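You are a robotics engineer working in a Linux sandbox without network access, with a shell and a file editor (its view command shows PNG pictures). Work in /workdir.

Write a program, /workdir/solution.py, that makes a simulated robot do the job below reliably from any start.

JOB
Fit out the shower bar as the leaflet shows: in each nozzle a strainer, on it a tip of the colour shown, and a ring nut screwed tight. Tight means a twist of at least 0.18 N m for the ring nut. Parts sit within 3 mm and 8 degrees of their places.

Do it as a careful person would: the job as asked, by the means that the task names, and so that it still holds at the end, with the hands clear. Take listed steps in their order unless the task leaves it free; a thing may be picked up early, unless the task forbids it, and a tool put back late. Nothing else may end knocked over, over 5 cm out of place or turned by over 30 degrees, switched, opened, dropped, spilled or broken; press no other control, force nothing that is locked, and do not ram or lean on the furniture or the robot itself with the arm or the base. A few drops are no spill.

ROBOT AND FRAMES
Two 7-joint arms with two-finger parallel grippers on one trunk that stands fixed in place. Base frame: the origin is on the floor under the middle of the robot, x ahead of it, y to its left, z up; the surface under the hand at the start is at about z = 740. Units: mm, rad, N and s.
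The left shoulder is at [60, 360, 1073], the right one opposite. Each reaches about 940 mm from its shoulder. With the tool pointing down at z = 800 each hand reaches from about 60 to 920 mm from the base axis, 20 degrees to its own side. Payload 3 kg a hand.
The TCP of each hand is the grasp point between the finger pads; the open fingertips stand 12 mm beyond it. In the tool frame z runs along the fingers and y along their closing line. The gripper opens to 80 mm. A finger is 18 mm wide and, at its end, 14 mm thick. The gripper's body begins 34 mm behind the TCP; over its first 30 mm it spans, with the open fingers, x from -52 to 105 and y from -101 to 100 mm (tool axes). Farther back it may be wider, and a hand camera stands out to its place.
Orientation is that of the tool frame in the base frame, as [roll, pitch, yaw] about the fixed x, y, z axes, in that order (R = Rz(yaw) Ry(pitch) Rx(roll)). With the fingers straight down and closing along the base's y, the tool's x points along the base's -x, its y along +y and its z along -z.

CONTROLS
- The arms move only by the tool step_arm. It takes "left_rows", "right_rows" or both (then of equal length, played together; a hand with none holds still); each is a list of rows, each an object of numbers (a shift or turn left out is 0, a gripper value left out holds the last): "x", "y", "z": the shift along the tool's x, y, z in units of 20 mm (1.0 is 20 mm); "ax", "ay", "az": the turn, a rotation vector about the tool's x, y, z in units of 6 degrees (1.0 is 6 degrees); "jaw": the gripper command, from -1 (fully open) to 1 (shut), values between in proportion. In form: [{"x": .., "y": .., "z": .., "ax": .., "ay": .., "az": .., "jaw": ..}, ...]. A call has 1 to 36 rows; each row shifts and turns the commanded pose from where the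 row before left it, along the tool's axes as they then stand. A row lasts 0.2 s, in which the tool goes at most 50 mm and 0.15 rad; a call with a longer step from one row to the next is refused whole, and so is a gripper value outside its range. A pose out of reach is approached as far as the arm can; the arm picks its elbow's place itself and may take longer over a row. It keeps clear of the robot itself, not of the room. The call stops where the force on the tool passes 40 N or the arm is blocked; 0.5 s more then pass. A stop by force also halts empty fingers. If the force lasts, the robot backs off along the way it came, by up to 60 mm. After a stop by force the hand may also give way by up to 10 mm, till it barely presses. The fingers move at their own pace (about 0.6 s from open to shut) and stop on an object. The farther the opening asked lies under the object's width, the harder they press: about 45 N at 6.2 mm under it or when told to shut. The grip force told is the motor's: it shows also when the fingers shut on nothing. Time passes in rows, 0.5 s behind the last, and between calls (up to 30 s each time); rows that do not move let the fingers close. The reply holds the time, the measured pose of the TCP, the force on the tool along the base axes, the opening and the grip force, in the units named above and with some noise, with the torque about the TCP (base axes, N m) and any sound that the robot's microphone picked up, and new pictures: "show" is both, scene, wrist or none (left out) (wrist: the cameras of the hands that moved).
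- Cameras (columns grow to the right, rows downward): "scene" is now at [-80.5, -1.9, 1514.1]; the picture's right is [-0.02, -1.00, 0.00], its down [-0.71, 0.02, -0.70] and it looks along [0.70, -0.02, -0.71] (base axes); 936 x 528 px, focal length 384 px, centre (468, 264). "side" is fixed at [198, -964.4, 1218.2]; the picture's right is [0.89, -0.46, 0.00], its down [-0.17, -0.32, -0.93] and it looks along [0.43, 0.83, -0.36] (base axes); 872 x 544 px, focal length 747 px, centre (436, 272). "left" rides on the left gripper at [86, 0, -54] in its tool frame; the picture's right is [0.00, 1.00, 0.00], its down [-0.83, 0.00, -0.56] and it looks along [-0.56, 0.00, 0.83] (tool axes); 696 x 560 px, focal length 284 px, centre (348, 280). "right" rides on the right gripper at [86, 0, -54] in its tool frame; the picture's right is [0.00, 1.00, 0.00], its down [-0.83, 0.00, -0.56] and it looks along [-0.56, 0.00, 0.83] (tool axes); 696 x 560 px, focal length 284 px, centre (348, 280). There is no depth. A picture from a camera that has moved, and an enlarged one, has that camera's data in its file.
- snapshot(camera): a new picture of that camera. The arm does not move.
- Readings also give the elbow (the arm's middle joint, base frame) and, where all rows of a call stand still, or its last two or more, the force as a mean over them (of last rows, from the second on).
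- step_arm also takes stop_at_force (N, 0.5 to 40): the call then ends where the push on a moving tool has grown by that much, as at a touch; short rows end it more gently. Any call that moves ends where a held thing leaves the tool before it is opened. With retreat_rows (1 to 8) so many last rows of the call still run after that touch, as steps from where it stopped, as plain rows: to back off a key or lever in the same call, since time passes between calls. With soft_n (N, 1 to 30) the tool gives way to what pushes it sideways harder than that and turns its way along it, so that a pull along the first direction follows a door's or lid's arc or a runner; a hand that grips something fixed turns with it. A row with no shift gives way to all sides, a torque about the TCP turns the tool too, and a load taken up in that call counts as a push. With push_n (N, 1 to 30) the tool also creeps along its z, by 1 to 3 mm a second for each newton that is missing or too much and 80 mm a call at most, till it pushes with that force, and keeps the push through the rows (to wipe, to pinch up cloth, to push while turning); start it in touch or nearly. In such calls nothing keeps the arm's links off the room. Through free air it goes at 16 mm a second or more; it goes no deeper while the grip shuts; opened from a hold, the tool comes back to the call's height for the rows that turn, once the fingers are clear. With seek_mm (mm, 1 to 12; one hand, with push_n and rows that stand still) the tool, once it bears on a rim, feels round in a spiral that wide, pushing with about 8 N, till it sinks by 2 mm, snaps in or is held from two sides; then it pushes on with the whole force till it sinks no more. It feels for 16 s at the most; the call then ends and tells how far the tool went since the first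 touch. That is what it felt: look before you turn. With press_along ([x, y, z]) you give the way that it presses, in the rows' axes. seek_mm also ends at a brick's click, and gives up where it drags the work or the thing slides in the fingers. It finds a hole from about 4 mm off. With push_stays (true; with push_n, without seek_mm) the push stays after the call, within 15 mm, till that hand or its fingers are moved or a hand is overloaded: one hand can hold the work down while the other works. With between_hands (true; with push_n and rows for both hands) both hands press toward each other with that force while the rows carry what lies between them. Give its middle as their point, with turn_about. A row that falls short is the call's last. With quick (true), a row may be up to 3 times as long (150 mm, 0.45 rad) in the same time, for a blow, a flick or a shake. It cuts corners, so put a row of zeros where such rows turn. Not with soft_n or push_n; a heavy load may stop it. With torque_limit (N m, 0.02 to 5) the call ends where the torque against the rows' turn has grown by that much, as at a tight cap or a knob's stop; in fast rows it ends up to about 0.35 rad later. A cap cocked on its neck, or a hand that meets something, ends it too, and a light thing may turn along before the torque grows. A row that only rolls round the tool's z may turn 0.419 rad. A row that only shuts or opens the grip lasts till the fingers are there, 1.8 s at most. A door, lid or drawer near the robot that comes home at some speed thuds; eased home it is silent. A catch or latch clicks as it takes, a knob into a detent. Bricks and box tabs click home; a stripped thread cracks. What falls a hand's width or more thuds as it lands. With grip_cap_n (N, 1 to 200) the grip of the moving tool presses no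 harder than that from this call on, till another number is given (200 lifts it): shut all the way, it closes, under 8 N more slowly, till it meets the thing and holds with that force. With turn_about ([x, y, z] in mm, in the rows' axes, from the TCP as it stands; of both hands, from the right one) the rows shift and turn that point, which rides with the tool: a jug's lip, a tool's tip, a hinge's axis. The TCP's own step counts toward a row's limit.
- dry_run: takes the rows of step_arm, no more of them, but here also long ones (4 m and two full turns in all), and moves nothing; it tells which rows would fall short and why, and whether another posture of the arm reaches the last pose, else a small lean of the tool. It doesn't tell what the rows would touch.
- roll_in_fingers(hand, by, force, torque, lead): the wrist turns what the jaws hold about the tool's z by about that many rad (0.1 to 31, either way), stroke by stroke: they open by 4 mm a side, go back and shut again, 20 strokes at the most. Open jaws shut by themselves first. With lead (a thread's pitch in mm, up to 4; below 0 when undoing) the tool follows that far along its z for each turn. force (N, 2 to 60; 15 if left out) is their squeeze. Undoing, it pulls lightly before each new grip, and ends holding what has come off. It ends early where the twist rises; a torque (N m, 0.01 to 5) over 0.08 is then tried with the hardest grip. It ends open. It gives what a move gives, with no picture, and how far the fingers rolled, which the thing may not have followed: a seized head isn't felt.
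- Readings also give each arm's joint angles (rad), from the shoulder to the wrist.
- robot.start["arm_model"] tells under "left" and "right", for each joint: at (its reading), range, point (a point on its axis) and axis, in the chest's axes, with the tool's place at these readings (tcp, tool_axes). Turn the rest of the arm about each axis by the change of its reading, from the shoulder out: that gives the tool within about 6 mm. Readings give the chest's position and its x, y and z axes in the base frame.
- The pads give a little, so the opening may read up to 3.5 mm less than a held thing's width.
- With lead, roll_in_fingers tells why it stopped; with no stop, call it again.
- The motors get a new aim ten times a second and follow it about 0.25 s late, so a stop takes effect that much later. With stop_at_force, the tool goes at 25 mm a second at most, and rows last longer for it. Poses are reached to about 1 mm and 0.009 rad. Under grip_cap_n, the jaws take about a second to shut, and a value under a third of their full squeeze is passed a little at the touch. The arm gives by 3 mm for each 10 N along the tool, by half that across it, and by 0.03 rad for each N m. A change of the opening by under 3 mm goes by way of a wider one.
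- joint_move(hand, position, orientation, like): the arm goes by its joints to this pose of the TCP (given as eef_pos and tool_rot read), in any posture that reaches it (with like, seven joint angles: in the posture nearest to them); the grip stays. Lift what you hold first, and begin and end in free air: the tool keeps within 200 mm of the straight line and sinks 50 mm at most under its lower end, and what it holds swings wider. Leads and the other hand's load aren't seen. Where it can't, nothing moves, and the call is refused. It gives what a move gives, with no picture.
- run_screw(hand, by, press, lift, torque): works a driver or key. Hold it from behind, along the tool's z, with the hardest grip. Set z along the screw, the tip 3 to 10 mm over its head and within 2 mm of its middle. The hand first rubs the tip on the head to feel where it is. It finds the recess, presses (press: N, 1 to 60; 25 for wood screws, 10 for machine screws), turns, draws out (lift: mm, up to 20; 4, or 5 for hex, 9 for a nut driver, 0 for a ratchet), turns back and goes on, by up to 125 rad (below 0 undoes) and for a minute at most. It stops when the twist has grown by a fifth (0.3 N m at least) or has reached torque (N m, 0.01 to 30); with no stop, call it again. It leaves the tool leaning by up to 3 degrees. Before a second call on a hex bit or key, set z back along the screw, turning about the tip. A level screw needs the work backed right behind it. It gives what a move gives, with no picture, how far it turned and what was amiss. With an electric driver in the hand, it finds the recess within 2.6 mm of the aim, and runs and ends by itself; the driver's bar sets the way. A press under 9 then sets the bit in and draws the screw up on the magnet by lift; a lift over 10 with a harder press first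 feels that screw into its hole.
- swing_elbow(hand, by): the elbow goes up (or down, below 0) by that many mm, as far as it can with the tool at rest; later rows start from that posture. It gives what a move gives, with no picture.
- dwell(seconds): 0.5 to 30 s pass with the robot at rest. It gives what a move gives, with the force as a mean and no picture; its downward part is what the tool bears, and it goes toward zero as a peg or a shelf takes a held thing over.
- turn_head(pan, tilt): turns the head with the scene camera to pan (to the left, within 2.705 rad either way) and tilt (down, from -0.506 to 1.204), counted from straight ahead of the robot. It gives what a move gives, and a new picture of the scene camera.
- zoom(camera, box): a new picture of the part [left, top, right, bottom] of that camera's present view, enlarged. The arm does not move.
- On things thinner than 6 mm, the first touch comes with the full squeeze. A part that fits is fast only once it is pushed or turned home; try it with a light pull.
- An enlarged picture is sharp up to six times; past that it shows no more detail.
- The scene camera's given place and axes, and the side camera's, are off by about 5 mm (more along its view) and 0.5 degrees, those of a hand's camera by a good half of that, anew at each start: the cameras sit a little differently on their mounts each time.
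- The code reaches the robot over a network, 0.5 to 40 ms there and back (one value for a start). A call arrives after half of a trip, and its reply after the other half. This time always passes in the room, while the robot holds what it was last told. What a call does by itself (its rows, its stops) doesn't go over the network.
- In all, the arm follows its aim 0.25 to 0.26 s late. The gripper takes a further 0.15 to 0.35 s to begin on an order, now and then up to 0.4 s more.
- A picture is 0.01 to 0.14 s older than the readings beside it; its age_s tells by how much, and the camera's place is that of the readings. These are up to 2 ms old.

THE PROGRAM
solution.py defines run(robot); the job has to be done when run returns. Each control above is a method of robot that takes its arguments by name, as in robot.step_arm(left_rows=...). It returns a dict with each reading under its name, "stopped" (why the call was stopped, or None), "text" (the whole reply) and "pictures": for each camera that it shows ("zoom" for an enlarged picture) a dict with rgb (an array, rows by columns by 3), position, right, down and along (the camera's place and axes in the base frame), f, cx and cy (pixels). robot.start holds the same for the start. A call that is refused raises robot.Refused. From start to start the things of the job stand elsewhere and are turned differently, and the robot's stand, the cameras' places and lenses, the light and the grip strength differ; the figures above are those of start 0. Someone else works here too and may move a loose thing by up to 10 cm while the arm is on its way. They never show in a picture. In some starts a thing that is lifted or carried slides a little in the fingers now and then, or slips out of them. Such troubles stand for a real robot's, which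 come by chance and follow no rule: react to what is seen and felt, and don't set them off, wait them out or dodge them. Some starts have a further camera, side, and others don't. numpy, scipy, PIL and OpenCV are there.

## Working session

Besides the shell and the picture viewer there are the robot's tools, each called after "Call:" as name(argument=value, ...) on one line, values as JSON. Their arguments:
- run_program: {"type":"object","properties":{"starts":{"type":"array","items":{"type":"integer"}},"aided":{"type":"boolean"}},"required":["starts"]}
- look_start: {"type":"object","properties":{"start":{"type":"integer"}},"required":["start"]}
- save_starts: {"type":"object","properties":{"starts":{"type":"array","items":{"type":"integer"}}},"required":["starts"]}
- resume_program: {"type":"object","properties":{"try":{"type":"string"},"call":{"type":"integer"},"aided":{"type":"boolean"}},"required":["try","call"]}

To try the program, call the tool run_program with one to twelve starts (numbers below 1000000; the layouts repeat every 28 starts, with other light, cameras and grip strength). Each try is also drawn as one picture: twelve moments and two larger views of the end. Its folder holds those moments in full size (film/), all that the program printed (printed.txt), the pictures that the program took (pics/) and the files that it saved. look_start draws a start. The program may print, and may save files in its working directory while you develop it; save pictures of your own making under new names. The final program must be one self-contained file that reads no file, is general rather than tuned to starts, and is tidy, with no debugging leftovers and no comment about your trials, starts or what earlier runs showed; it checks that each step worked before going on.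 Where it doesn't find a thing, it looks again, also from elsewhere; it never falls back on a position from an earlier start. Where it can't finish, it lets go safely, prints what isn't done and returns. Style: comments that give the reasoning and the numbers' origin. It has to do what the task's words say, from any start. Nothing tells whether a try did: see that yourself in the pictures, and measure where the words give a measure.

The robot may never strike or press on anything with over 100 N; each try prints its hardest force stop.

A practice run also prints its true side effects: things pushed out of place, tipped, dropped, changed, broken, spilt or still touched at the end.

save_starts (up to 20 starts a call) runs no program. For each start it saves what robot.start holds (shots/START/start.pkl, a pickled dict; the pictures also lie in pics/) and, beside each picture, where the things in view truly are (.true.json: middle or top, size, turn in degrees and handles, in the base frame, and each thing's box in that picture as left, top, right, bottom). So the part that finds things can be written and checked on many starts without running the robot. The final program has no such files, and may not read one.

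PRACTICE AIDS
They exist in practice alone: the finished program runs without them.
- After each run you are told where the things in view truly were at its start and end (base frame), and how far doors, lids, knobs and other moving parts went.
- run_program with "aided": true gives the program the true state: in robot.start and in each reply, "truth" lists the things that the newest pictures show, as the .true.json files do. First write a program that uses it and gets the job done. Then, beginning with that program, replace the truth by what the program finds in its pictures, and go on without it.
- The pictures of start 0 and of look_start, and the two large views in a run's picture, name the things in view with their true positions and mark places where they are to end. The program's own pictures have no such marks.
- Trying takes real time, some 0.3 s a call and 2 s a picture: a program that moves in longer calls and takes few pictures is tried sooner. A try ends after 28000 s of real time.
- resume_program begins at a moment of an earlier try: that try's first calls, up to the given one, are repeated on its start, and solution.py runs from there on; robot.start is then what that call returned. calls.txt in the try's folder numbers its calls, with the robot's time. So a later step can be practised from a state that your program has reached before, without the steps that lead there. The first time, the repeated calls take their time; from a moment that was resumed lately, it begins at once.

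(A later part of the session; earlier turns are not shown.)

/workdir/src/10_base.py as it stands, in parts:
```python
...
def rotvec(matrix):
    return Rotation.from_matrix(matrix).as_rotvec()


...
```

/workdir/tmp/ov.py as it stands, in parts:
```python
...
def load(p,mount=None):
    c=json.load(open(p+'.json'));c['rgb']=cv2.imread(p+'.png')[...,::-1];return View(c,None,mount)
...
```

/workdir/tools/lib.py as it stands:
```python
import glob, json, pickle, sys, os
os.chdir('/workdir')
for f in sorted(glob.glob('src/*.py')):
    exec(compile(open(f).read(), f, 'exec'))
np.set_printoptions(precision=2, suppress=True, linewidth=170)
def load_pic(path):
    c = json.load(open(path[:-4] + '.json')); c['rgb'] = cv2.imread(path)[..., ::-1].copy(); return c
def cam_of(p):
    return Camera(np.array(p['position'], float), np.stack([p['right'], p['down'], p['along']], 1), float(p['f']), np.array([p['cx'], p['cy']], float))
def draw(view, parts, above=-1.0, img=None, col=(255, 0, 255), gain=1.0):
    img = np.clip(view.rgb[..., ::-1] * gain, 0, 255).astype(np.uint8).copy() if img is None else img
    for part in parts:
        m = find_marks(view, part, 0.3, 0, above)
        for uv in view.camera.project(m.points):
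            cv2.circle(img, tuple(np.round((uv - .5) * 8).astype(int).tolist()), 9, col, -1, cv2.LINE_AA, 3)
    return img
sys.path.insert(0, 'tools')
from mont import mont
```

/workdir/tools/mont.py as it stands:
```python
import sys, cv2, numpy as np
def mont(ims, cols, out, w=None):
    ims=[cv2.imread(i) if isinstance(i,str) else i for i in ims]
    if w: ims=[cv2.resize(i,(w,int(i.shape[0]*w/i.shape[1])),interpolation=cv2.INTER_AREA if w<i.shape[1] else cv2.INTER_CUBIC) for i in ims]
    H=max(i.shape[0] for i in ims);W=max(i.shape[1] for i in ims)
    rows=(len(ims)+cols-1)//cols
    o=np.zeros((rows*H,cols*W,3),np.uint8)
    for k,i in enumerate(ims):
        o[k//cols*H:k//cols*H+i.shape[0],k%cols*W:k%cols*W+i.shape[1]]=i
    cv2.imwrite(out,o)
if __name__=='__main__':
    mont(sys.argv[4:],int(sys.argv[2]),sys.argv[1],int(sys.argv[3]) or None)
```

Call:
run_program(starts=[0,2,3,4,7,12], aided=true)

```text
start 0: the program ran to its end; ended at 275 s after 183 calls; force stops 0; side effects: none; picture: runs/009_start0/film.png
truly, at the start (base frame, mm): nozzle strainer middle [534.0, 267.0, 758.0], turned 77.0 degrees; nozzle tip middle [669.0, -251.0, 751.0], turned 43.0 degrees; nozzle strainer middle [805.0, 192.0, 758.0], turned 105.0 degrees; nozzle tip middle [822.0, -215.0, 751.0], turned 76.0 degrees; nozzle strainer middle [721.0, 179.0, 758.0], turned 11.0 degrees; nozzle tip middle [561.0, -183.0, 751.0], turned 93.0 degrees; nozzle strainer middle [632.0, -23.0, 758.0], turned -17.0 degrees; nozzle tip middle [583.0, -389.0, 751.0], turned -26.0 degrees; nozzle strainer middle [555.0, -9.0, 758.0], turned -176.0 degrees; nozzle tip middle [612.0, -130.0, 751.0], turned 180.0 degrees; ring nut middle [745.0, -536.0, 753.0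], turned 43.0 degrees; ring nut middle [505.0, -113.0, 753.0], turned -178.0 degrees; ring nut middle [694.0, -93.0, 753.0], turned 174.0 degrees; ring nut middle [750.0, -319.0, 753.0], turned 160.0 degrees; ring nut middle [662.0, -372.0, 753.0], turned -31.0 degrees; strainer holder middle [660.0, 165.0, 747.0], turned -90.0 degrees
truly, at the end (base frame, mm): nozzle strainer middle [534.0, 267.0, 758.0], turned 77.0 degrees; nozzle tip middle [524.0, -170.0, 749.0], turned -105.0 degrees; nozzle strainer middle [805.0, 192.0, 758.0], turned 105.0 degrees; nozzle tip middle [822.0, -215.0, 751.0], turned 76.0 degrees; nozzle strainer middle [721.0, 179.0, 758.0], turned 11.0 degrees; nozzle tip middle [561.0, -183.0, 751.0], turned 93.0 degrees; nozzle strainer middle [541.0, -200.0, 750.0], turned -9.0 degrees; nozzle tip middle [583.0, -389.0, 751.0], turned -26.0 degrees; nozzle strainer middle [600.0, -130.0, 758.0], turned -176.0 degrees; nozzle tip middle [624.0, -135.0, 751.0], turned -173.0 degrees; ring nut middle [745.0, -536.0, 753.0], turned 43.0 degrees; ring nut middle [496.0, -107.0, 753.0], turned 180.0 degrees; ring nut middle [516.0, -55.0, 758.0], turned 111.0 degrees; ring nut middle [750.0, -319.0, 753.0], turned 160.0 degrees; ring nut middle [662.0, -372.0, 753.0], turned -31.0 degrees; leaflet middle [1007.0, -137.0, 873.0], turned -88.0 degrees
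gle=np.float64(-0.0048045075847127985)) leaflet Fixture(centre=array([ 914.99, -142.  ,  740.  ]), angle=np.float64(0.026179938779914945)) holder Fixture(centre=array([664., 166., 740.]), angle=np.float64(0.0))
green [806. 193.] 4.0 [1.  0.6]; green [723. 179.] 3.5 [1.5 0.3]; green [633. -23.] 3.1 [1.4 0.1]; green [556.  -9.] 2.7 [0.9 0.1]; red [ 668. -250.] 3.4 [-1.5  0.9]; red [ 613. -128.] 3.1 [1.4 2. ]; yellow [ 827. -219.] 4.2 [ 5.2 -4.5]; yellow [ 582. -387.] 3.0 [-0.9  2.4]; blue [ 561. -183.] 2.9 [-0.4 -0.3]; black [ 750. -320.] 3.8 [-0.  -0.7]; black [ 744. -537.] 3.8 [-1.  -1.1]; black [695. -94.] 3.5 [ 0.9 -0.9]; black [ 662. -372.] 3.4 [-0.1  0.2]; green [535. 268.] 2.6 [1.2 1.1]; black [ 506. -104.] 20.2 [0.9 8.9]; 
DRY {'stopped': None, 'text': 'right hand would fall short: row 1 (row 1: the arm is stretched; short by 151.0 mm and 0.0 rad; no clear posture reaches the last pose from here)', 'right hand would fall short': 'row 1 (row 1: the arm is stretched; short by 151.0 mm and 0.0 rad; no clear posture reaches the last pose from here)', 'pictures': {}}
DRY {'stopped': None, 'text': 'right hand would fall short: row 3 (row 3: joint 2, 7 at its end (1 is at the shoulder); short by 1.0 mm and 2.845 rad; another posture of the arm reaches the last pose)', 'right hand would fall short': 'row 3 (row 3: joint 2, 7 at its end (1 is at the shoulder); short by 1.0 mm and 2.845 rad; another posture of the arm reaches the last pose)', 'pictures': {}}
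green fit [632.37 -22.37 740.31] 0.46 [-1.07  0.54  0.31]
  grip 20.5 [ 0.33  1.01 32.28]
  new [('green', array([ 542., -206.]))] 14
  truth nozzle strainer [541.0, -200.0, 750.0] 81 -9.0 [736.0, 764.0]
red fit [ 669.93 -249.8   740.31] 0.54 [ 1.56 -0.22  0.31]
  grip 15.1 [ 1.27  0.54 19.88]
  new [('red', array([ 523., -170.]))] 14
  truth nozzle tip [524.0, -170.0, 749.0] 99 -105.0 [737.0, 761.0]
black fit [694.59 -92.31 740.17] 0.51 [-0.85  0.01  0.17]
  grip 35.8 [ 0.31 -0.85 22.52]
  new [('black', array([515., -52.])), ('black', array([ 495., -106.]))] 15
  truth ring nut [516.0, -55.0, 758.0] 90 111.0 [735.0, 781.0]
  truth ring nut [496.0, -107.0, 753.0] 0 180.0 [740.0, 766.0]
green fit [554.51  -8.36 740.28] 0.49 [-1.38  0.52  0.28]
  grip 21.0 [-0.51 -0.6  33.51]
  new [('green', array([ 600., -129.]))] 13
  truth nozzle strainer [600.0, -130.0, 758.0] 0 -176.0 [740.0, 776.0]
red fit [ 612.37 -128.28  739.88] 0.17 [-1.   -0.31 -0.12]
black fit [ 662.59 -367.6   739.92] 0.12 [ 3.78 -5.42 -0.08]

start 2: the program ran to its end; ended at 250 s after 160 calls; force stops 0; side effects: none; picture: runs/009_start2/film.png
truly, at the start (base frame, mm): nozzle strainer middle [776.0, 202.0, 758.0], turned -45.0 degrees; nozzle tip middle [540.0, 180.0, 751.0], turned -32.0 degrees; nozzle strainer middle [722.0, 168.0, 758.0], turned 45.0 degrees; nozzle tip middle [565.0, -136.0, 751.0], turned 68.0 degrees; nozzle strainer middle [623.0, 321.0, 758.0], turned 172.0 degrees; nozzle tip middle [663.0, -349.0, 751.0], turned -44.0 degrees; nozzle strainer middle [680.0, -163.0, 758.0], turned -14.0 degrees; nozzle tip middle [617.0, -67.0, 751.0], turned -114.0 degrees; nozzle strainer middle [628.0, 29.0, 758.0], turned -176.0 degrees; nozzle tip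 middle [747.0, -147.0, 751.0], turned 2.0 degrees; ring nut middle [714.0, -45.0, 753.0], turned 93.0 degrees; ring nut middle [776.0, -345.0, 753.0], turned 164.0 degrees; ring nut middle [577.0, -6.0, 753.0], turned 12.0 degrees; ring nut middle [715.0, -434.0, 753.0], turned 161.0 degrees; ring nut middle [612.0, -209.0, 753.0], turned -108.0 degrees; strainer holder middle [660.0, 165.0, 747.0], turned -90.0 degrees
truly, at the end (base frame, mm): nozzle strainer middle [776.0, 202.0, 758.0], turned -45.0 degrees; nozzle tip middle [540.0, 180.0, 751.0], turned -32.0 degrees; nozzle strainer middle [722.0, 168.0, 758.0], turned 45.0 degrees; nozzle tip middle [640.0, -246.0, 751.0], turned 38.0 degrees; nozzle strainer middle [687.0, 43.0, 750.0], turned -33.0 degrees; nozzle tip middle [663.0, -349.0, 751.0], turned -44.0 degrees; nozzle strainer middle [593.0, -77.0, 750.0], turned 36.0 degrees; nozzle tip middle [634.0, -79.0, 749.0], turned 55.0 degrees; nozzle strainer middle [628.0, 29.0, 758.0], turned -176.0 degrees; nozzle tip middle [747.0, -147.0, 751.0], turned 2.0 degrees; ring nut middle [714.0, -45.0, 753.0], turned 93.0 degrees; ring nut middle [776.0, -345.0, 753.0], turned 164.0 degrees; ring nut middle [577.0, -6.0, 753.0], turned 12.0 degrees; ring nut middle [715.0, -434.0, 753.0], turned 161.0 degrees; ring nut middle [611.0, -209.0, 753.0], turned -108.0 degrees; strainer holder middle [660.0, 165.0, 747.0], turned -90.0 degrees
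[-0.1   0.32 -0.6 ] 55.8
bar Fixture(centre=array([769.59, -70.01, 740.  ]), angle=np.float64(-0.0031087202547338353)) leaflet Fixture(centre=array([837.59, -94.  , 740.  ]), angle=np.float64(0.05235987755982989)) holder Fixture(centre=array([662., 166., 740.]), angle=np.float64(0.0))
green [775. 201.] 3.8 [-0.7 -0.6]; green [722. 168.] 3.6 [-0.2 -0.3]; green [ 679. -163.] 3.4 [-1.1 -0.3]; green [627.  28.] 3.1 [-1.3 -0.6]; red [ 746. -148.] 3.8 [-1.  -1.2]; yellow [616. -66.] 3.2 [-1.3  0.8]; yellow [ 564. -135.] 2.9 [-1.2  1.1]; blue [ 661. -349.] 3.4 [-2.5 -0.3]; black [ 776. -346.] 4.0 [-0.3 -1.3]; black [714. -47.] 3.7 [-0.  -1.8]; black [ 713. -436.] 3.7 [-1.7 -2. ]; black [ 612. -209.] 3.2 [0.2 0.2]; black [573.   2.] 3.0 [-4.3  7.7]; green [623. 321.] 3.1 [-0.3  0.3]; red [539. 181.] 2.8 [-1.   0.7]; 
DRY {'stopped': None, 'text': 'right hand would fall short: row 1 (row 1: the arm is stretched; short by 151.0 mm and 0.0 rad; no clear posture reaches the last pose from here)', 'right hand would fall short': 'row 1 (row 1: the arm is stretched; short by 151.0 mm and 0.0 rad; no clear posture reaches the last pose from here)', 'pictures': {}}
DRY {'stopped': None, 'text': 'right hand would fall short: row 3 (row 3: joint 2, 7 at its end (1 is at the shoulder); short by 1.0 mm and 2.845 rad; another posture of the arm reaches the last pose)', 'right hand would fall short': 'row 3 (row 3: joint 2, 7 at its end (1 is at the shoulder); short by 1.0 mm and 2.845 rad; another posture of the arm reaches the last pose)', 'pictures': {}}
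green fit [ 677.57 -163.19  740.21] 0.49 [-1.3   0.11  0.21]
  grip 21.0 [-0.77 -0.32 33.26]
  new [('green', array([ 598., -108.]))] 13
  truth nozzle strainer [600.0, -116.0, 750.0] 81 0.0 [734.0, 766.0]
yellow fit [ 564.17 -136.06  740.28] 0.63 [ 0.38 -1.15  0.28]
  grip 15.2 [-0.37 -0.06 20.19]
  new [('green', array([590., -73.])), ('yellow', array([ 639., -245.]))] 13
  truth nozzle tip [640.0, -246.0, 751.0] 0 38.0 [740.0, 762.0]
green fit [623.48 320.82 740.25] 0.46 [ 0.82 -0.47  0.25]
  grip 20.7 [-0.43 -0.22 32.42]
  new [('green', array([688.,  48.]))] 13
  truth nozzle strainer [687.0, 43.0, 750.0] 81 -33.0 [736.0, 765.0]
yellow fit [618.26 -66.69 740.28] 0.47 [ 2.55 -0.46  0.28]
   stop stopped in row 9 (right hand): the force on the tool changed by as much as was asked; the 
  grip 14.6 [-0.76 -0.93 27.09]
  new [('yellow', array([633., -79.]))] 13
  truth nozzle tip [634.0, -79.0, 749.0] 99 55.0 [737.0, 761.0]

start 3: the program crashed; ended at 146 s after 94 calls; force stops 0; side effects: none; picture: runs/009_start3/film.png
truly, at the start (base frame, mm): nozzle strainer middle [643.0, 94.0, 758.0], turned 105.0 degrees; nozzle tip middle [702.0, 190.0, 751.0], turned 148.0 degrees; nozzle strainer middle [738.0, 246.0, 758.0], turned 130.0 degrees; nozzle tip middle [723.0, 75.0, 751.0], turned 121.0 degrees; nozzle strainer middle [526.0, 231.0, 758.0], turned 61.0 degrees; nozzle tip middle [537.0, -206.0, 751.0], turned -153.0 degrees; nozzle strainer middle [512.0, 128.0, 758.0], turned -159.0 degrees; nozzle tip middle [626.0, 154.0, 751.0], turned 143.0 degrees; nozzle strainer middle [742.0, 584.0, 758.0], turned 65.0 degrees; nozzle tip middle [588.0, 244.0, 751.0], turned 5.0 degrees; ring nut middle [643.0, -10.0, 753.0], turned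 24.0 degrees; ring nut middle [662.0, -120.0, 753.0], turned 159.0 degrees; ring nut middle [773.0, -281.0, 753.0], turned 28.0 degrees; ring nut middle [838.0, -134.0, 753.0], turned 71.0 degrees; ring nut middle [514.0, -68.0, 753.0], turned 145.0 degrees; strainer holder middle [660.0, 365.0, 747.0], turned -90.0 degrees
truly, at the end (base frame, mm): nozzle strainer middle [600.0, 191.0, 758.0], turned 106.0 degrees; nozzle tip middle [702.0, 190.0, 751.0], turned 148.0 degrees; nozzle strainer middle [738.0, 246.0, 758.0], turned 130.0 degrees; nozzle tip middle [723.0, 75.0, 751.0], turned 121.0 degrees; nozzle strainer middle [526.0, 231.0, 758.0], turned 61.0 degrees; nozzle tip middle [599.0, 68.0, 751.0], turned -156.0 degrees; nozzle strainer middle [512.0, 128.0, 758.0], turned -159.0 degrees; nozzle tip middle [580.0, 214.0, 751.0], turned 144.0 degrees; nozzle strainer middle [742.0, 584.0, 758.0], turned 65.0 degrees; nozzle tip middle [588.0, 244.0, 751.0], turned 5.0 degrees; ring nut middle [643.0, -10.0, 753.0], turned 24.0 degrees; ring nut middle [662.0, -120.0, 753.0], turned 159.0 degrees; ring nut middle [773.0, -281.0, 753.0], turned 28.0 degrees; ring nut middle [838.0, -134.0, 753.0], turned 71.0 degrees; ring nut middle [514.0, -68.0, 753.0], turned 145.0 degrees; strainer holder middle [660.0, 365.0, 747.0], turned -90.0 degrees
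267455)) leaflet Fixture(centre=array([875.02, 224.  , 740.  ]), angle=np.float64(0.23561944901923448)) holder Fixture(centre=array([662., 366., 740.]), angle=np.float64(0.0))
green [738. 246.] 3.7 [0.4 0.3]; green [642.  95.] 3.2 [-0.8  0.7]; green [511. 128.] 2.6 [-1.2  0.3]; red [699. 191.] 3.6 [-2.6  0.8]; yellow [720.  76.] 3.7 [-3.1  1. ]; yellow [624. 155.] 3.3 [-2.   0.9]; blue [ 536. -207.] 2.8 [-1.2 -0.8]; black [ 839. -134.] 4.3 [ 1.3 -0.3]; black [ 772. -281.] 4.0 [-1.3 -0.2]; black [ 661. -120.] 3.4 [-0.8 -0.4]; black [642. -10.] 3.3 [-0.9 -0.1]; green [741. 585.] 3.7 [-1.5  0.6]; green [525. 231.] 2.6 [-1.   0.4]; red [586. 244.] 3.1 [-1.6 -0.4]; black [513. -58.] 2.7 [-1.2 10.4]; 
DRY {'stopped': None, 'text': 'right hand would fall short: row 1 (row 1: the arm is stretched; short by 152.0 mm and 0.0 rad; no clear posture reaches the last pose from here)', 'right hand would fall short': 'row 1 (row 1: the arm is stretched; short by 152.0 mm and 0.0 rad; no clear posture reaches the last pose from here)', 'pictures': {}}
DRY {'stopped': None, 'text': 'right hand would fall short: row 3 (row 3: joint 2, 7 at its end (1 is at the shoulder); short by 1.0 mm and 2.845 rad; another posture of the arm reaches the last pose)', 'right hand would fall short': 'row 3 (row 3: joint 2, 7 at its end (1 is at the shoulder); short by 1.0 mm and 2.845 rad; another posture of the arm reaches the last pose)', 'pictures': {}}
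green fit [642.08  94.26 740.3 ] 0.48 [-0.11 -0.42  0.3 ]
  grip 21.1 [ 0.59  0.16 32.77]
  new [('green', array([599., 192.])), ('yellow', array([579., 212.]))] 15
  truth nozzle strainer [600.0, 191.0, 758.0] 0 106.0 [740.0, 776.0]
blue fit [ 535.18 -205.85  740.22] 0.64 [-0.63  0.97  0.22]
  grip 15.4 [ 2.12 -0.92 20.44]
Traceback (most recent call last):
  File "solution.py", line 982, in run
    c.travel(arm,Pose(at_height(drop,1040)+[60,0,0],0,-20*DEG),opening=80)
    ~~~~~~~~^^^^^^^^^^^^^^^^^^^^^^^^^^^^^^^^^^^^^^^^^^^^^^^^^^^^^^^^^^^^^^
  File "solution.py", line 816, in travel
    self.route(arm, goal, **options)
    ~~~~~~~~~~^^^^^^^^^^^^^^^^^^^^^^
  File "solution.py", line 846, in route
    raise Trouble(f'the {arm.side} hand did not get through: {stop}')
<run_path>.Trouble: the right hand did not get through: None

start 4: the program ran to its end; ended at 278 s after 177 calls; force stops 0; side effects: none; picture: runs/009_start4/film.png
truly, at the start (base frame, mm): nozzle strainer middle [600.0, 239.0, 758.0], turned -69.0 degrees; nozzle tip middle [542.0, -426.0, 751.0], turned 33.0 degrees; nozzle strainer middle [676.0, -16.0, 758.0], turned 2.0 degrees; nozzle tip middle [756.0, 277.0, 751.0], turned 151.0 degrees; nozzle strainer middle [806.0, 171.0, 758.0], turned 169.0 degrees; nozzle tip middle [546.0, -24.0, 751.0], turned 140.0 degrees; nozzle strainer middle [556.0, 244.0, 758.0], turned -169.0 degrees; nozzle tip middle [736.0, -35.0, 751.0], turned -139.0 degrees; nozzle strainer middle [736.0, -188.0, 758.0], turned 45.0 degrees; nozzle tip middle [520.0, -176.0, 751.0], turned -38.0 degrees; ring nut middle [605.0, 10.0, 753.0], turned 122.0 degrees; ring nut middle [643.0, -281.0, 753.0], turned 36.0 degrees; ring nut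 middle [947.0, -316.0, 753.0], turned -109.0 degrees; ring nut middle [655.0, -514.0, 753.0], turned 24.0 degrees; ring nut middle [546.0, -248.0, 753.0], turned 180.0 degrees; strainer holder middle [660.0, 165.0, 747.0], turned -90.0 degrees
truly, at the end (base frame, mm): nozzle strainer middle [444.0, -42.0, 750.0], turned 41.0 degrees; nozzle tip middle [603.0, -130.0, 751.0], turned 32.0 degrees; nozzle strainer middle [479.0, -129.0, 750.0], turned -69.0 degrees; nozzle tip middle [756.0, 277.0, 751.0], turned 151.0 degrees; nozzle strainer middle [806.0, 171.0, 758.0], turned 169.0 degrees; nozzle tip middle [560.0, -117.0, 749.0], turned -5.0 degrees; nozzle strainer middle [556.0, 244.0, 758.0], turned -169.0 degrees; nozzle tip middle [736.0, -35.0, 751.0], turned -139.0 degrees; nozzle strainer middle [736.0, -188.0, 758.0], turned 45.0 degrees; nozzle tip middle [520.0, -191.0, 751.0], turned -25.0 degrees; ring nut middle [605.0, 10.0, 753.0], turned 122.0 degrees; ring nut middle [643.0, -281.0, 753.0], turned 36.0 degrees; ring nut middle [947.0, -316.0, 753.0], turned -109.0 degrees; ring nut middle [655.0, -514.0, 753.0], turned 24.0 degrees; ring nut middle [546.0, -248.0, 753.0], turned 180.0 degrees; strainer holder middle [660.0, 165.0, 747.0], turned -90.0 degrees
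.4  -0.23 -0.5 ] 52.8
bar Fixture(centre=array([770.44, -68.9 , 740.  ]), angle=np.float64(0.0022125784398462885)) leaflet Fixture(centre=array([880.44,  16.  , 740.  ]), angle=np.float64(-0.10471975511965978)) holder Fixture(centre=array([662., 166., 740.]), angle=np.float64(0.0))
green [804. 171.] 3.9 [-1.6  0.1]; green [ 738. -187.] 3.6 [1.7 1.3]; green [676. -15.] 3.3 [0.  0.9]; red [ 542. -422.] 2.8 [0.1 4.3]; red [ 520. -177.] 2.7 [-0.3 -1. ]; yellow [754. 275.] 3.8 [-1.7 -1.9]; yellow [736. -35.] 3.7 [-0.3 -0.1]; blue [546. -25.] 2.8 [-0.  -0.6]; black [ 949. -316.] 4.8 [2.1 0.3]; black [ 656. -514.] 3.3 [0.9 0.1]; black [ 644. -280.] 3.3 [0.5 0.9]; black [605.  12.] 3.1 [-0.1  1.9]; green [600. 240.] 3.0 [0.  1.1]; green [556. 246.] 2.8 [0.3 1.6]; 
DRY {'stopped': None, 'text': 'right hand would fall short: row 1 (row 1: the arm is stretched; short by 149.0 mm and 0.0 rad; no clear posture reaches the last pose from here)', 'right hand would fall short': 'row 1 (row 1: the arm is stretched; short by 149.0 mm and 0.0 rad; no clear posture reaches the last pose from here)', 'pictures': {}}
DRY {'stopped': None, 'text': 'right hand would fall short: row 3 (row 3: joint 2, 7 at its end (1 is at the shoulder); short by 1.0 mm and 2.845 rad; another posture of the arm reaches the last pose)', 'right hand would fall short': 'row 3 (row 3: joint 2, 7 at its end (1 is at the shoulder); short by 1.0 mm and 2.845 rad; another posture of the arm reaches the last pose)', 'pictures': {}}
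green fit [677.5  -14.81 740.19] 0.43 [1.48 0.31 0.19]
  grip 21.3 [ 1.7  -0.78 32.03]
  new [('green', array([ 502., -149.]))] 13
  truth nozzle strainer [491.0, -152.0, 750.0] 81 -40.0 [735.0, 766.0]
red fit [ 542.58 -424.78  740.32] 0.56 [ 0.48 -3.09  0.32]
  grip 15.2 [-1.08  0.99 18.9 ]
  new [('red', array([ 601., -128.]))] 12
  truth nozzle tip [601.0, -129.0, 751.0] 0 33.0 [740.0, 762.0]
black fit [ 655.23 -510.27  740.04] 0.18 [ 1.16 -5.13  0.04]
green fit [600.87 238.77 740.24] 0.45 [ 0.84 -1.32  0.24]
  grip 21.1 [ 0.92  0.63 33.54]
  new [('green', array([ 490., -119.])), ('green', array([447., -31.])), ('black', array([ 641., -267.]))] 13
  truth nozzle strainer [479.0, -129.0, 750.0] 81 -69.0 [733.0, 768.0]
  truth nozzle strainer [444.0, -42.0, 750.0] 81 41.0 [734.0, 767.0]
blue fit [546.3  -22.25 740.35] 0.6 [0.34 2.33 0.35]
  grip 15.0 [ 0.5   1.27 19.78]
  new [('blue', array([ 560., -116.]))] 12
  truth nozzle tip [560.0, -117.0, 749.0] 99 -5.0 [737.0, 761.0]

start 7: the program ran to its end; ended at 202 s after 135 calls; force stops 0; side effects: none; picture: runs/009_start7/film.png
truly, at the start (base frame, mm): nozzle strainer middle [690.0, 244.0, 758.0], turned -92.0 degrees; nozzle tip middle [546.0, 88.0, 751.0], turned 98.0 degrees; nozzle strainer middle [740.0, 14.0, 758.0], turned 30.0 degrees; nozzle tip middle [736.0, -43.0, 751.0], turned 161.0 degrees; nozzle strainer middle [803.0, 218.0, 758.0], turned 24.0 degrees; nozzle tip middle [537.0, 29.0, 751.0], turned -46.0 degrees; nozzle strainer middle [691.0, 300.0, 758.0], turned -105.0 degrees; nozzle tip middle [537.0, -95.0, 751.0], turned 79.0 degrees; nozzle strainer middle [575.0, 270.0, 758.0], turned -28.0 degrees; nozzle tip middle [546.0, 162.0, 751.0], turned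 -173.0 degrees; ring nut middle [662.0, -177.0, 753.0], turned -55.0 degrees; ring nut middle [664.0, -45.0, 753.0], turned -146.0 degrees; ring nut middle [608.0, -248.0, 753.0], turned -39.0 degrees; ring nut middle [822.0, -37.0, 753.0], turned -53.0 degrees; ring nut middle [695.0, -115.0, 753.0], turned -162.0 degrees; strainer holder middle [665.0, 117.0, 747.0], turned -96.0 degrees
truly, at the end (base frame, mm): nozzle strainer middle [690.0, 244.0, 758.0], turned -92.0 degrees; nozzle tip middle [546.0, 88.0, 751.0], turned 98.0 degrees; nozzle strainer middle [740.0, 14.0, 758.0], turned 30.0 degrees; nozzle tip middle [736.0, -43.0, 751.0], turned 161.0 degrees; nozzle strainer middle [803.0, 218.0, 758.0], turned 24.0 degrees; nozzle tip middle [537.0, 29.0, 751.0], turned -46.0 degrees; nozzle strainer middle [691.0, 300.0, 758.0], turned -105.0 degrees; nozzle tip middle [672.0, -253.0, 749.0], turned -8.0 degrees; nozzle strainer middle [580.0, -245.0, 750.0], turned -10.0 degrees; nozzle tip middle [486.0, 222.0, 751.0], turned -174.0 degrees; ring nut middle [662.0, -186.0, 753.0], turned -67.0 degrees; ring nut middle [664.0, -45.0, 753.0], turned -146.0 degrees; ring nut middle [610.0, -249.0, 753.0], turned -39.0 degrees; ring nut middle [822.0, -37.0, 753.0], turned -53.0 degrees; ring nut middle [695.0, -115.0, 753.0], turned -162.0 degrees; leaflet middle [995.0, -39.0, 873.0], turned -91.0 degrees
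.98 1.57 1.14] bias [-0.4  -0.53 -0.5 ] 54.0
bar Fixture(centre=array([770.66, -68.96, 740.  ]), angle=np.float64(-0.0017831867985003771)) leaflet Fixture(centre=array([902.66, -36.  , 740.  ]), angle=np.float64(-0.026179938779914945)) holder Fixture(centre=array([666., 120., 740.]), angle=np.float64(-0.10471975511965978))
green [804. 219.] 3.9 [0.6 1. ]; green [741.  15.] 3.6 [1.  0.8]; green [690. 245.] 3.4 [0.3 1.5]; red [547. 165.] 2.8 [0.8 3.3]; red [546.  91.] 2.8 [0.1 3.5]; yellow [736. -41.] 3.7 [-0.   1.6]; yellow [537. -89.] 2.7 [0.  6.1]; blue [538.  33.] 2.7 [0.5 3.7]; black [ 695. -114.] 3.5 [0.2 0.7]; black [664. -45.] 3.3 [0.  0.1]; black [ 662. -176.] 3.3 [0.  0.7]; black [ 609. -247.] 3.1 [1.4 0.9]; green [692. 302.] 3.4 [1.3 1.5]; green [576. 272.] 2.8 [1.3 1.8]; 
DRY {'stopped': None, 'text': 'right hand would fall short: row 1 (row 1: the arm is stretched; short by 150.0 mm and 0.0 rad; no clear posture reaches the last pose from here)', 'right hand would fall short': 'row 1 (row 1: the arm is stretched; short by 150.0 mm and 0.0 rad; no clear posture reaches the last pose from here)', 'pictures': {}}
DRY {'stopped': None, 'text': 'right hand would fall short: row 3 (row 3: joint 2, 7 at its end (1 is at the shoulder); short by 1.0 mm and 2.845 rad; another posture of the arm reaches the last pose)', 'right hand would fall short': 'row 3 (row 3: joint 2, 7 at its end (1 is at the shoulder); short by 1.0 mm and 2.845 rad; another posture of the arm reaches the last pose)', 'pictures': {}}
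green fit [575.31 271.27 740.28] 0.52 [-1.   -0.58  0.28]
  grip 21.2 [ 0.57 -1.13 31.06]
  new [('green', array([ 585., -123.])), ('black', array([825., -36.]))] 12
  truth nozzle strainer [583.0, -137.0, 750.0] 81 -11.0 [734.0, 767.0]
red fit [541.43 169.88 739.92] 0.0 [-5.39  4.58 -0.08]
yellow fit [537.19 -93.49 740.27] 0.63 [ 0.15 -4.59  0.27]
  grip 15.2 [ 1.21  1.12 19.15]
  new [('green', array([ 579., -250.])), ('red', array([487., 222.])), ('yellow', array([ 672., -253.])), ('black', array([ 671., -179.])), ('black', array([665., -43.]))] 14
  truth nozzle tip [672.0, -253.0, 749.0] 99 -8.0 [737.0, 761.0]
black fit [ 663.21 -175.92  739.81] 0.49 [-7.9   2.67 -0.19]
  grip 35.6 [-1.01 -0.15 22.1 ]
   stop stopped in row 8 (right hand): the held thing left the tool; the commanded pose is now the
the right hand did not get through: stopped in row 8 (right hand): the held thing left the tool; the commanded pose is now the measured one
  new [] 13

start 12: the program ran to its end; ended at 298 s after 185 calls; force stops 0; side effects: none; picture: runs/009_start12/film.png
truly, at the start (base frame, mm): nozzle strainer middle [785.0, 45.0, 758.0], turned -101.0 degrees; nozzle tip middle [662.0, 15.0, 751.0], turned 128.0 degrees; nozzle strainer middle [814.0, 151.0, 758.0], turned -62.0 degrees; nozzle tip middle [889.0, 94.0, 751.0], turned 86.0 degrees; nozzle strainer middle [725.0, -2.0, 758.0], turned -171.0 degrees; nozzle tip middle [610.0, -119.0, 751.0], turned 175.0 degrees; nozzle strainer middle [670.0, -141.0, 758.0], turned 120.0 degrees; nozzle tip middle [636.0, -53.0, 751.0], turned 48.0 degrees; nozzle strainer middle [631.0, -238.0, 758.0], turned 8.0 degrees; nozzle tip middle [754.0, -142.0, 751.0], turned 163.0 degrees; ring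 nut middle [896.0, -71.0, 753.0], turned 146.0 degrees; ring nut middle [676.0, -397.0, 753.0], turned 98.0 degrees; ring nut middle [834.0, -432.0, 753.0], turned -15.0 degrees; ring nut middle [742.0, -383.0, 753.0], turned 176.0 degrees; ring nut middle [708.0, -303.0, 753.0], turned 85.0 degrees; strainer holder middle [710.0, 165.0, 747.0], turned -90.0 degrees
truly, at the end (base frame, mm): nozzle strainer middle [785.0, 45.0, 758.0], turned -101.0 degrees; nozzle tip middle [599.0, -8.0, 751.0], turned 128.0 degrees; nozzle strainer middle [814.0, 151.0, 758.0], turned -62.0 degrees; nozzle tip middle [889.0, 94.0, 751.0], turned 86.0 degrees; nozzle strainer middle [725.0, -2.0, 758.0], turned -171.0 degrees; nozzle tip middle [618.0, -113.0, 751.0], turned 177.0 degrees; nozzle strainer middle [515.0, -196.0, 750.0], turned 138.0 degrees; nozzle tip middle [600.0, -127.0, 751.0], turned 47.0 degrees; nozzle strainer middle [591.0, -192.0, 750.0], turned -73.0 degrees; nozzle tip middle [754.0, -142.0, 751.0], turned 163.0 degrees; ring nut middle [896.0, -71.0, 753.0], turned 146.0 degrees; ring nut middle [647.0, -169.0, 753.0], turned 174.0 degrees; ring nut middle [834.0, -432.0, 753.0], turned -15.0 degrees; ring nut middle [742.0, -383.0, 753.0], turned 176.0 degrees; ring nut middle [708.0, -303.0, 753.0], turned 85.0 degrees; strainer holder middle [710.0, 165.0, 747.0], turned -90.0 degrees
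y([819.3 , -70.16, 740.  ]), angle=np.float64(0.0007288543969058794)) leaflet Fixture(centre=array([969.3,  52. , 740. ]), angle=np.float64(0.0)) holder Fixture(centre=array([712., 166., 740.]), angle=np.float64(0.0))
green [813. 150.] 4.0 [-0.5 -0.8]; green [785.  46.] 3.9 [0.3 0.5]; green [724.  -2.] 3.6 [-1.2 -0.1]; green [ 669. -141.] 3.3 [-0.9 -0.3]; green [ 630. -238.] 3.1 [-0.6 -0.1]; red [ 751. -143.] 3.8 [-2.7 -0.7]; red [661.  14.] 3.4 [-1.2 -0.9]; yellow [887.  94.] 4.5 [-1.9  0.3]; yellow [634. -54.] 3.2 [-1.7 -0.9]; blue [ 608. -120.] 3.1 [-1.8 -1.1]; black [896. -70.] 22.1 [-0.1  0.9]; black [ 834. -433.] 4.2 [-0.1 -0.5]; black [ 742. -384.] 3.8 [ 0.2 -0.6]; black [ 708. -304.] 3.6 [-0.3 -0.7]; black [ 675. -397.] 3.4 [-0.8 -0.3]; 
DRY {'stopped': None, 'text': 'right hand would fall short: row 1 (row 1: the arm is stretched; short by 150.0 mm and 0.0 rad; no clear posture reaches the last pose from here)', 'right hand would fall short': 'row 1 (row 1: the arm is stretched; short by 150.0 mm and 0.0 rad; no clear posture reaches the last pose from here)', 'pictures': {}}
DRY {'stopped': None, 'text': 'right hand would fall short: row 3 (row 3: joint 2, 7 at its end (1 is at the shoulder); short by 2.0 mm and 2.845 rad; another posture of the arm reaches the last pose)', 'right hand would fall short': 'row 3 (row 3: joint 2, 7 at its end (1 is at the shoulder); short by 2.0 mm and 2.845 rad; another posture of the arm reaches the last pose)', 'pictures': {}}
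green fit [ 668.75 -142.21  740.22] 0.51 [-0.34 -0.91  0.22]
  grip 20.9 [ 0.45  0.52 32.99]
  new [('green', array([ 510., -200.]))] 15
  truth nozzle strainer [515.0, -196.0, 750.0] 81 138.0 [733.0, 768.0]
red fit [661.51  14.38 740.26] 0.59 [0.5  0.5  0.26]
  grip 15.1 [ 0.52  0.35 19.88]
  new [('red', array([599.,  -8.]))] 15
  truth nozzle tip [599.0, -8.0, 751.0] 0 128.0 [740.0, 762.0]
black fit [ 675.69 -397.55  739.91] 0.58 [ 0.36 -1.79 -0.09]
  grip 35.9 [ 0.11 -0.43 22.99]
  new [('black', array([ 564., -161.]))] 15
  truth ring nut [616.0, -164.0, 753.0] 179 169.0 [740.0, 766.0]
green fit [ 630.05 -238.41  740.3 ] 0.48 [-0.76 -0.18  0.3 ]
  grip 20.9 [ 1.25 -0.17 32.61]
  new [('green', array([ 598., -186.])), ('black', array([ 648., -170.]))] 15
  truth nozzle strainer [591.0, -192.0, 750.0] 81 -73.0 [733.0, 768.0]
yellow fit [635.11 -53.28 740.16] 0.64 [-0.46  1.02  0.16]
  grip 15.1 [ 0.39 -0.1  20.55]
  new [] 14
black fit [ 645.67 -168.02  739.79] 0.25 [-2.6   1.53 -0.21]
```

```bash
cd /workdir && grep -h "^cal" runs/009_start*/printed.txt | cut -c1-190; cat > tmp/t4.py <<'EOF'
exec(open('/workdir/tools/lib.py').read())
E=[];S=[]
for s in (0,2,4,7,12):
    d=pickle.load(open(f'runs/009_start{s}/data.pkl','rb'))
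    for side in('right','left'):
        M=[m for m in d['moves'] if m[0]==side and not m[6]]
        e=np.array([np.r_[m[3]-m[1],rotvec(m[4]@m[2].T)*1e3,m[5]] for m in M])
        print(s,side,len(M),'mean',e[:,:6].mean(0),'sd',e[:,:6].std(0))
    if s==0:
        for m in d['moves'][14:44]: print(m[0][0],m[5],m[1],m[3],m[3]-m[1],(rotvec(m[4]@m[2].T)*1e3).round(1))
EOF
python3 tmp/t4.py
```

```text
cal right [-0.3   1.26  1.67] [0.2  0.03 0.03] [ 8.99  3.14 -1.29] -1.78 n 14 med 0.069 max 0.29 off [0.   0.   1.29] bias [ 0.3   0.54 -0.8 ] 25.3
cal left [0.49 2.78 0.52] [-0.1   0.05 -0.35] [-1.05 -0.95 -0.82] 0.27 n 15 med 0.046 max 0.27 off [1.38 0.95 0.82] bias [-0.4 -0.6 -0.4] 54.0
cal right [ 1.96 -1.06  1.53] [-0.07  0.01 -0.27] [ 7.3  -0.16 -1.61] 0.04 n 15 med 0.052 max 0.26 off [0.   0.   1.61] bias [-0.8  -0.68 -0.9 ] 27.7
cal left [-0.7   0.43  2.48] [-0.25 -0.42  0.16] [ 0.65  0.89 -1.04] -0.1 n 15 med 0.068 max 0.26 off [-0.77 -0.89  1.04] bias [ 0.    0.42 -0.4 ] 56.5
cal right [ 3.07  0.62 -3.83] [ 0.1  -0.19 -0.08] [ 7.59  3.99 -1.37] -0.18 n 15 med 0.033 max 0.2 off [0.   0.   1.37] bias [-0.8  -0.42 -0.9 ] 26.4
cal left [ 1.48  3.19 -0.26] [ 0.17 -0.05  0.06] [ 0.6   0.82 -0.86] 0.12 n 15 med 0.07 max 0.61 off [-0.45 -0.82  0.86] bias [-0.1   0.32 -0.6 ] 55.8
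cal right [-1.37 -1.16 -6.15] [-0.22  0.05 -0.3 ] [ 5.02 -1.84 -1.56] -0.04 n 15 med 0.027 max 0.17 off [0.   0.   1.56] bias [-1.    0.23 -1.2 ] 26.2
cal left [-0.8   2.79 -4.01] [ 0.16 -0.02  0.31] [ 1.38 -0.2  -1.17] 0.04 n 15 med 0.068 max 0.16 off [-1.33  0.2   1.17] bias [ 0.3  -0.09 -0.6 ] 54.7
cal right [ 5.54 -0.11  3.6 ] [ 0.39 -0.09  0.2 ] [ 6.44  5.1  -1.62] 0.13 n 14 med 0.043 max 0.15 off [0.   0.   1.62] bias [ 0.2   0.81 -1.3 ] 25.1
cal left [-0.39  0.55 -0.61] [ 0.07  0.03 -0.29] [-0.71 -1.33 -1.18] -0.02 n 15 med 0.08 max 0.93 off [0.69 1.33 1.18] bias [-0.4  -0.23 -0.5 ] 52.8
cal right [-0.63 -1.26 -0.97] [-0.01 -0.11  0.12] [ 8.66  5.04 -1.72] -0.1 n 15 med 0.031 max 0.23 off [0.   0.   1.72] bias [ 0.3   0.73 -1.5 ] 25.5
cal left [1.77 0.76 2.9 ] [ 0.12  0.39 -0.09] [-1.   -1.57 -1.14] -0.01 n 15 med 0.03 max 0.12 off [0.98 1.57 1.14] bias [-0.4  -0.53 -0.5 ] 54.0
0 right 80 mean [-0.42 -0.11  0.76  0.55  0.95 -0.67] sd [0.78 1.14 1.57 1.76 2.21 1.66]
0 left 9 mean [-1.04 -0.25  0.06 -1.13  0.16  0.69] sd [0.66 0.78 0.78 1.93 2.35 1.41]
l 24 [769.9    0.08 877.34] [769.3  -0.9 877.9] [-0.6  -0.99  0.56] [-4.8  1.1  0. ]
l 8 [743.19  13.6  877.31] [741.3  12.5 878.2] [-1.89 -1.11  0.89] [ 0.3 -5.6  0. ]
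l 32 [ 398.62  399.05 1019.18] [ 396.7  398.8 1018.7] [-1.92 -0.25 -0.48] [-3.6 -0.   1.6]
r 1 [ 401.1  -400.16 1018.4 ] [ 401.6  -401.16 1018.4 ] [ 0.5 -1.   0. ] [ 1.6 -0.  -2.2]
r 35 [633.44 -22.9  821.71] [634.1  -20.46 822.4 ] [0.66 2.45 0.69] [ 3.3  2.4 -0.8]
r 31 [633.44 -22.9  821.71] [632.5  -23.46 821.4 ] [-0.94 -0.55 -0.31] [ 3.1 -2.3 -1.6]
r 15 [633.44 -22.9  806.71] [632.3  -23.96 806.9 ] [-1.14 -1.05  0.19] [ 1.6 -2.  -0.6]
r 1 [633.44 -20.9  806.71] [632.8  -21.16 806.5 ] [-0.64 -0.25 -0.21] [ 1.6 -0.  -0.6]
r 1 [633.44 -21.9  806.71] [633.4  -22.16 806.3 ] [-0.04 -0.25 -0.41] [ 1.6 -2.  -0.6]
r 1 [632.44 -21.9  806.71] [632.5  -22.16 806.5 ] [ 0.06 -0.25 -0.21] [ 1.6 -2.  -0.6]
r 9 [632.44 -21.9  771.71] [632.7  -21.36 771.4 ] [ 0.26  0.55 -0.31] [ 1.6 -0.  -1.6]
r 1 [632.44 -21.9  771.71] [632.7  -21.36 771.3 ] [ 0.26  0.55 -0.41] [ 1.6 -0.  -1.6]
r 9 [ 600.   -128.86  883.71] [ 600.5  -129.96  883.6 ] [ 0.5  -1.1  -0.11] [ 1.6 -0.  -1.6]
r 1 [ 600.   -128.86  883.71] [ 600.6  -129.46  883.6 ] [ 0.6  -0.6  -0.11] [ 1.6 -0.  -1.6]
r 1 [ 600.6  -129.46  883.6 ] [ 601.2  -130.16  882.4 ] [ 0.6 -0.7 -1.2] [ 0.6 -0.   0. ]
r 7 [ 660.   -128.86 1038.71] [ 659.7  -129.06 1037.9 ] [-0.3  -0.2  -0.81] [-1.5 -5.1 -1.1]
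r 9 [ 541.86 -205.57  823.71] [ 541.3  -204.96  823.3 ] [-0.56  0.61 -0.41] [2.1 0.4 0.6]
r 20 [ 541.86 -205.57  823.71] [ 542.   -206.86  822.8 ] [ 0.14 -1.29 -0.91] [ 0.1 -3.9  2.4]
r 13 [ 541.86 -205.57  796.71] [ 542.6  -205.46  797.8 ] [0.74 0.11 1.09] [-0.   2.1 -1.6]
r 2 [ 542.6  -205.46  863.03] [ 541.6  -204.86  862.  ] [-1.    0.6  -1.03] [-0.6 -0.2  2. ]
r 15 [ 668.37 -249.58  808.71] [ 668.3  -249.06  806.4 ] [-0.07  0.52 -2.31] [ 0.3 -1.5 -2.2]
r 31 [ 668.37 -249.58  808.71] [ 667.1  -248.36  807.6 ] [-1.27  1.22 -1.11] [-3.1 -2.2 -5.1]
r 17 [ 668.37 -249.58  793.71] [ 667.4  -248.86  792.8 ] [-0.97  0.72 -0.91] [ 0.4  2.  -1.6]
r 1 [ 671.37 -250.58  793.71] [ 670.1  -249.56  793.  ] [-1.27  1.02 -0.71] [ 0.4  2.  -1.6]
r 9 [ 671.37 -250.58  758.71] [ 671.2  -249.26  758.8 ] [-0.17  1.32  0.09] [ 0.4  2.  -1.6]
r 1 [ 671.37 -250.58  758.71] [ 671.2  -249.26  758.9 ] [-0.17  1.32  0.19] [ 0.4 -0.  -3.6]
r 10 [ 600.   -128.86  883.71] [ 600.8  -126.86  883.5 ] [ 0.8   2.   -0.21] [ 0.4 -0.  -1.6]
r 1 [ 600.   -128.86  883.71] [ 600.9  -127.06  883.5 ] [ 0.9   1.8  -0.21] [ 0.4 -0.  -1.6]
r 1 [ 600.9  -127.06  883.5 ] [ 602.1  -126.06  883.6 ] [1.2 1.  0.1] [ 0.4 -0.  -2. ]
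r 7 [ 660.   -128.86 1038.71] [ 660.3  -127.96 1036.6 ] [ 0.3   0.9  -2.11] [1.5 1.9 1. ]
2 right 53 mean [-1.72 -1.1   0.87 -0.81  1.45  0.3 ] sd [0.81 0.75 0.74 1.84 2.27 2.29]
2 left 24 mean [ 0.07  1.97  0.75  0.09 -1.99  0.45] sd [0.48 1.26 0.59 2.04 1.94 1.66]
4 right 60 mean [-1.22  0.46  0.85  0.42 -1.59  0.18] sd [0.93 0.79 1.08 1.96 2.47 1.78]
4 left 26 mean [ 0.57 -0.79  1.04  1.22  1.27 -1.14] sd [0.81 0.64 1.07 1.23 1.9  2.16]
7 right 36 mean [ 0.58 -0.21  0.14  0.71  0.63  0.49] sd [1.41 1.21 1.41 2.7  2.57 1.73]
7 left 31 mean [-0.27  0.36  1.44 -1.81 -2.19 -3.18] sd [1.25 1.05 1.   1.87 1.94 2.5 ]
12 right 68 mean [ 0.42  1.21  1.06  1.99 -1.63  1.58] sd [0.69 0.71 1.25 2.24 1.79 1.63]
12 left 26 mean [-0.59  0.85  1.09  0.67 -0.53  0.63] sd [0.54 1.08 1.18 1.55 2.1  1.6 ]
```

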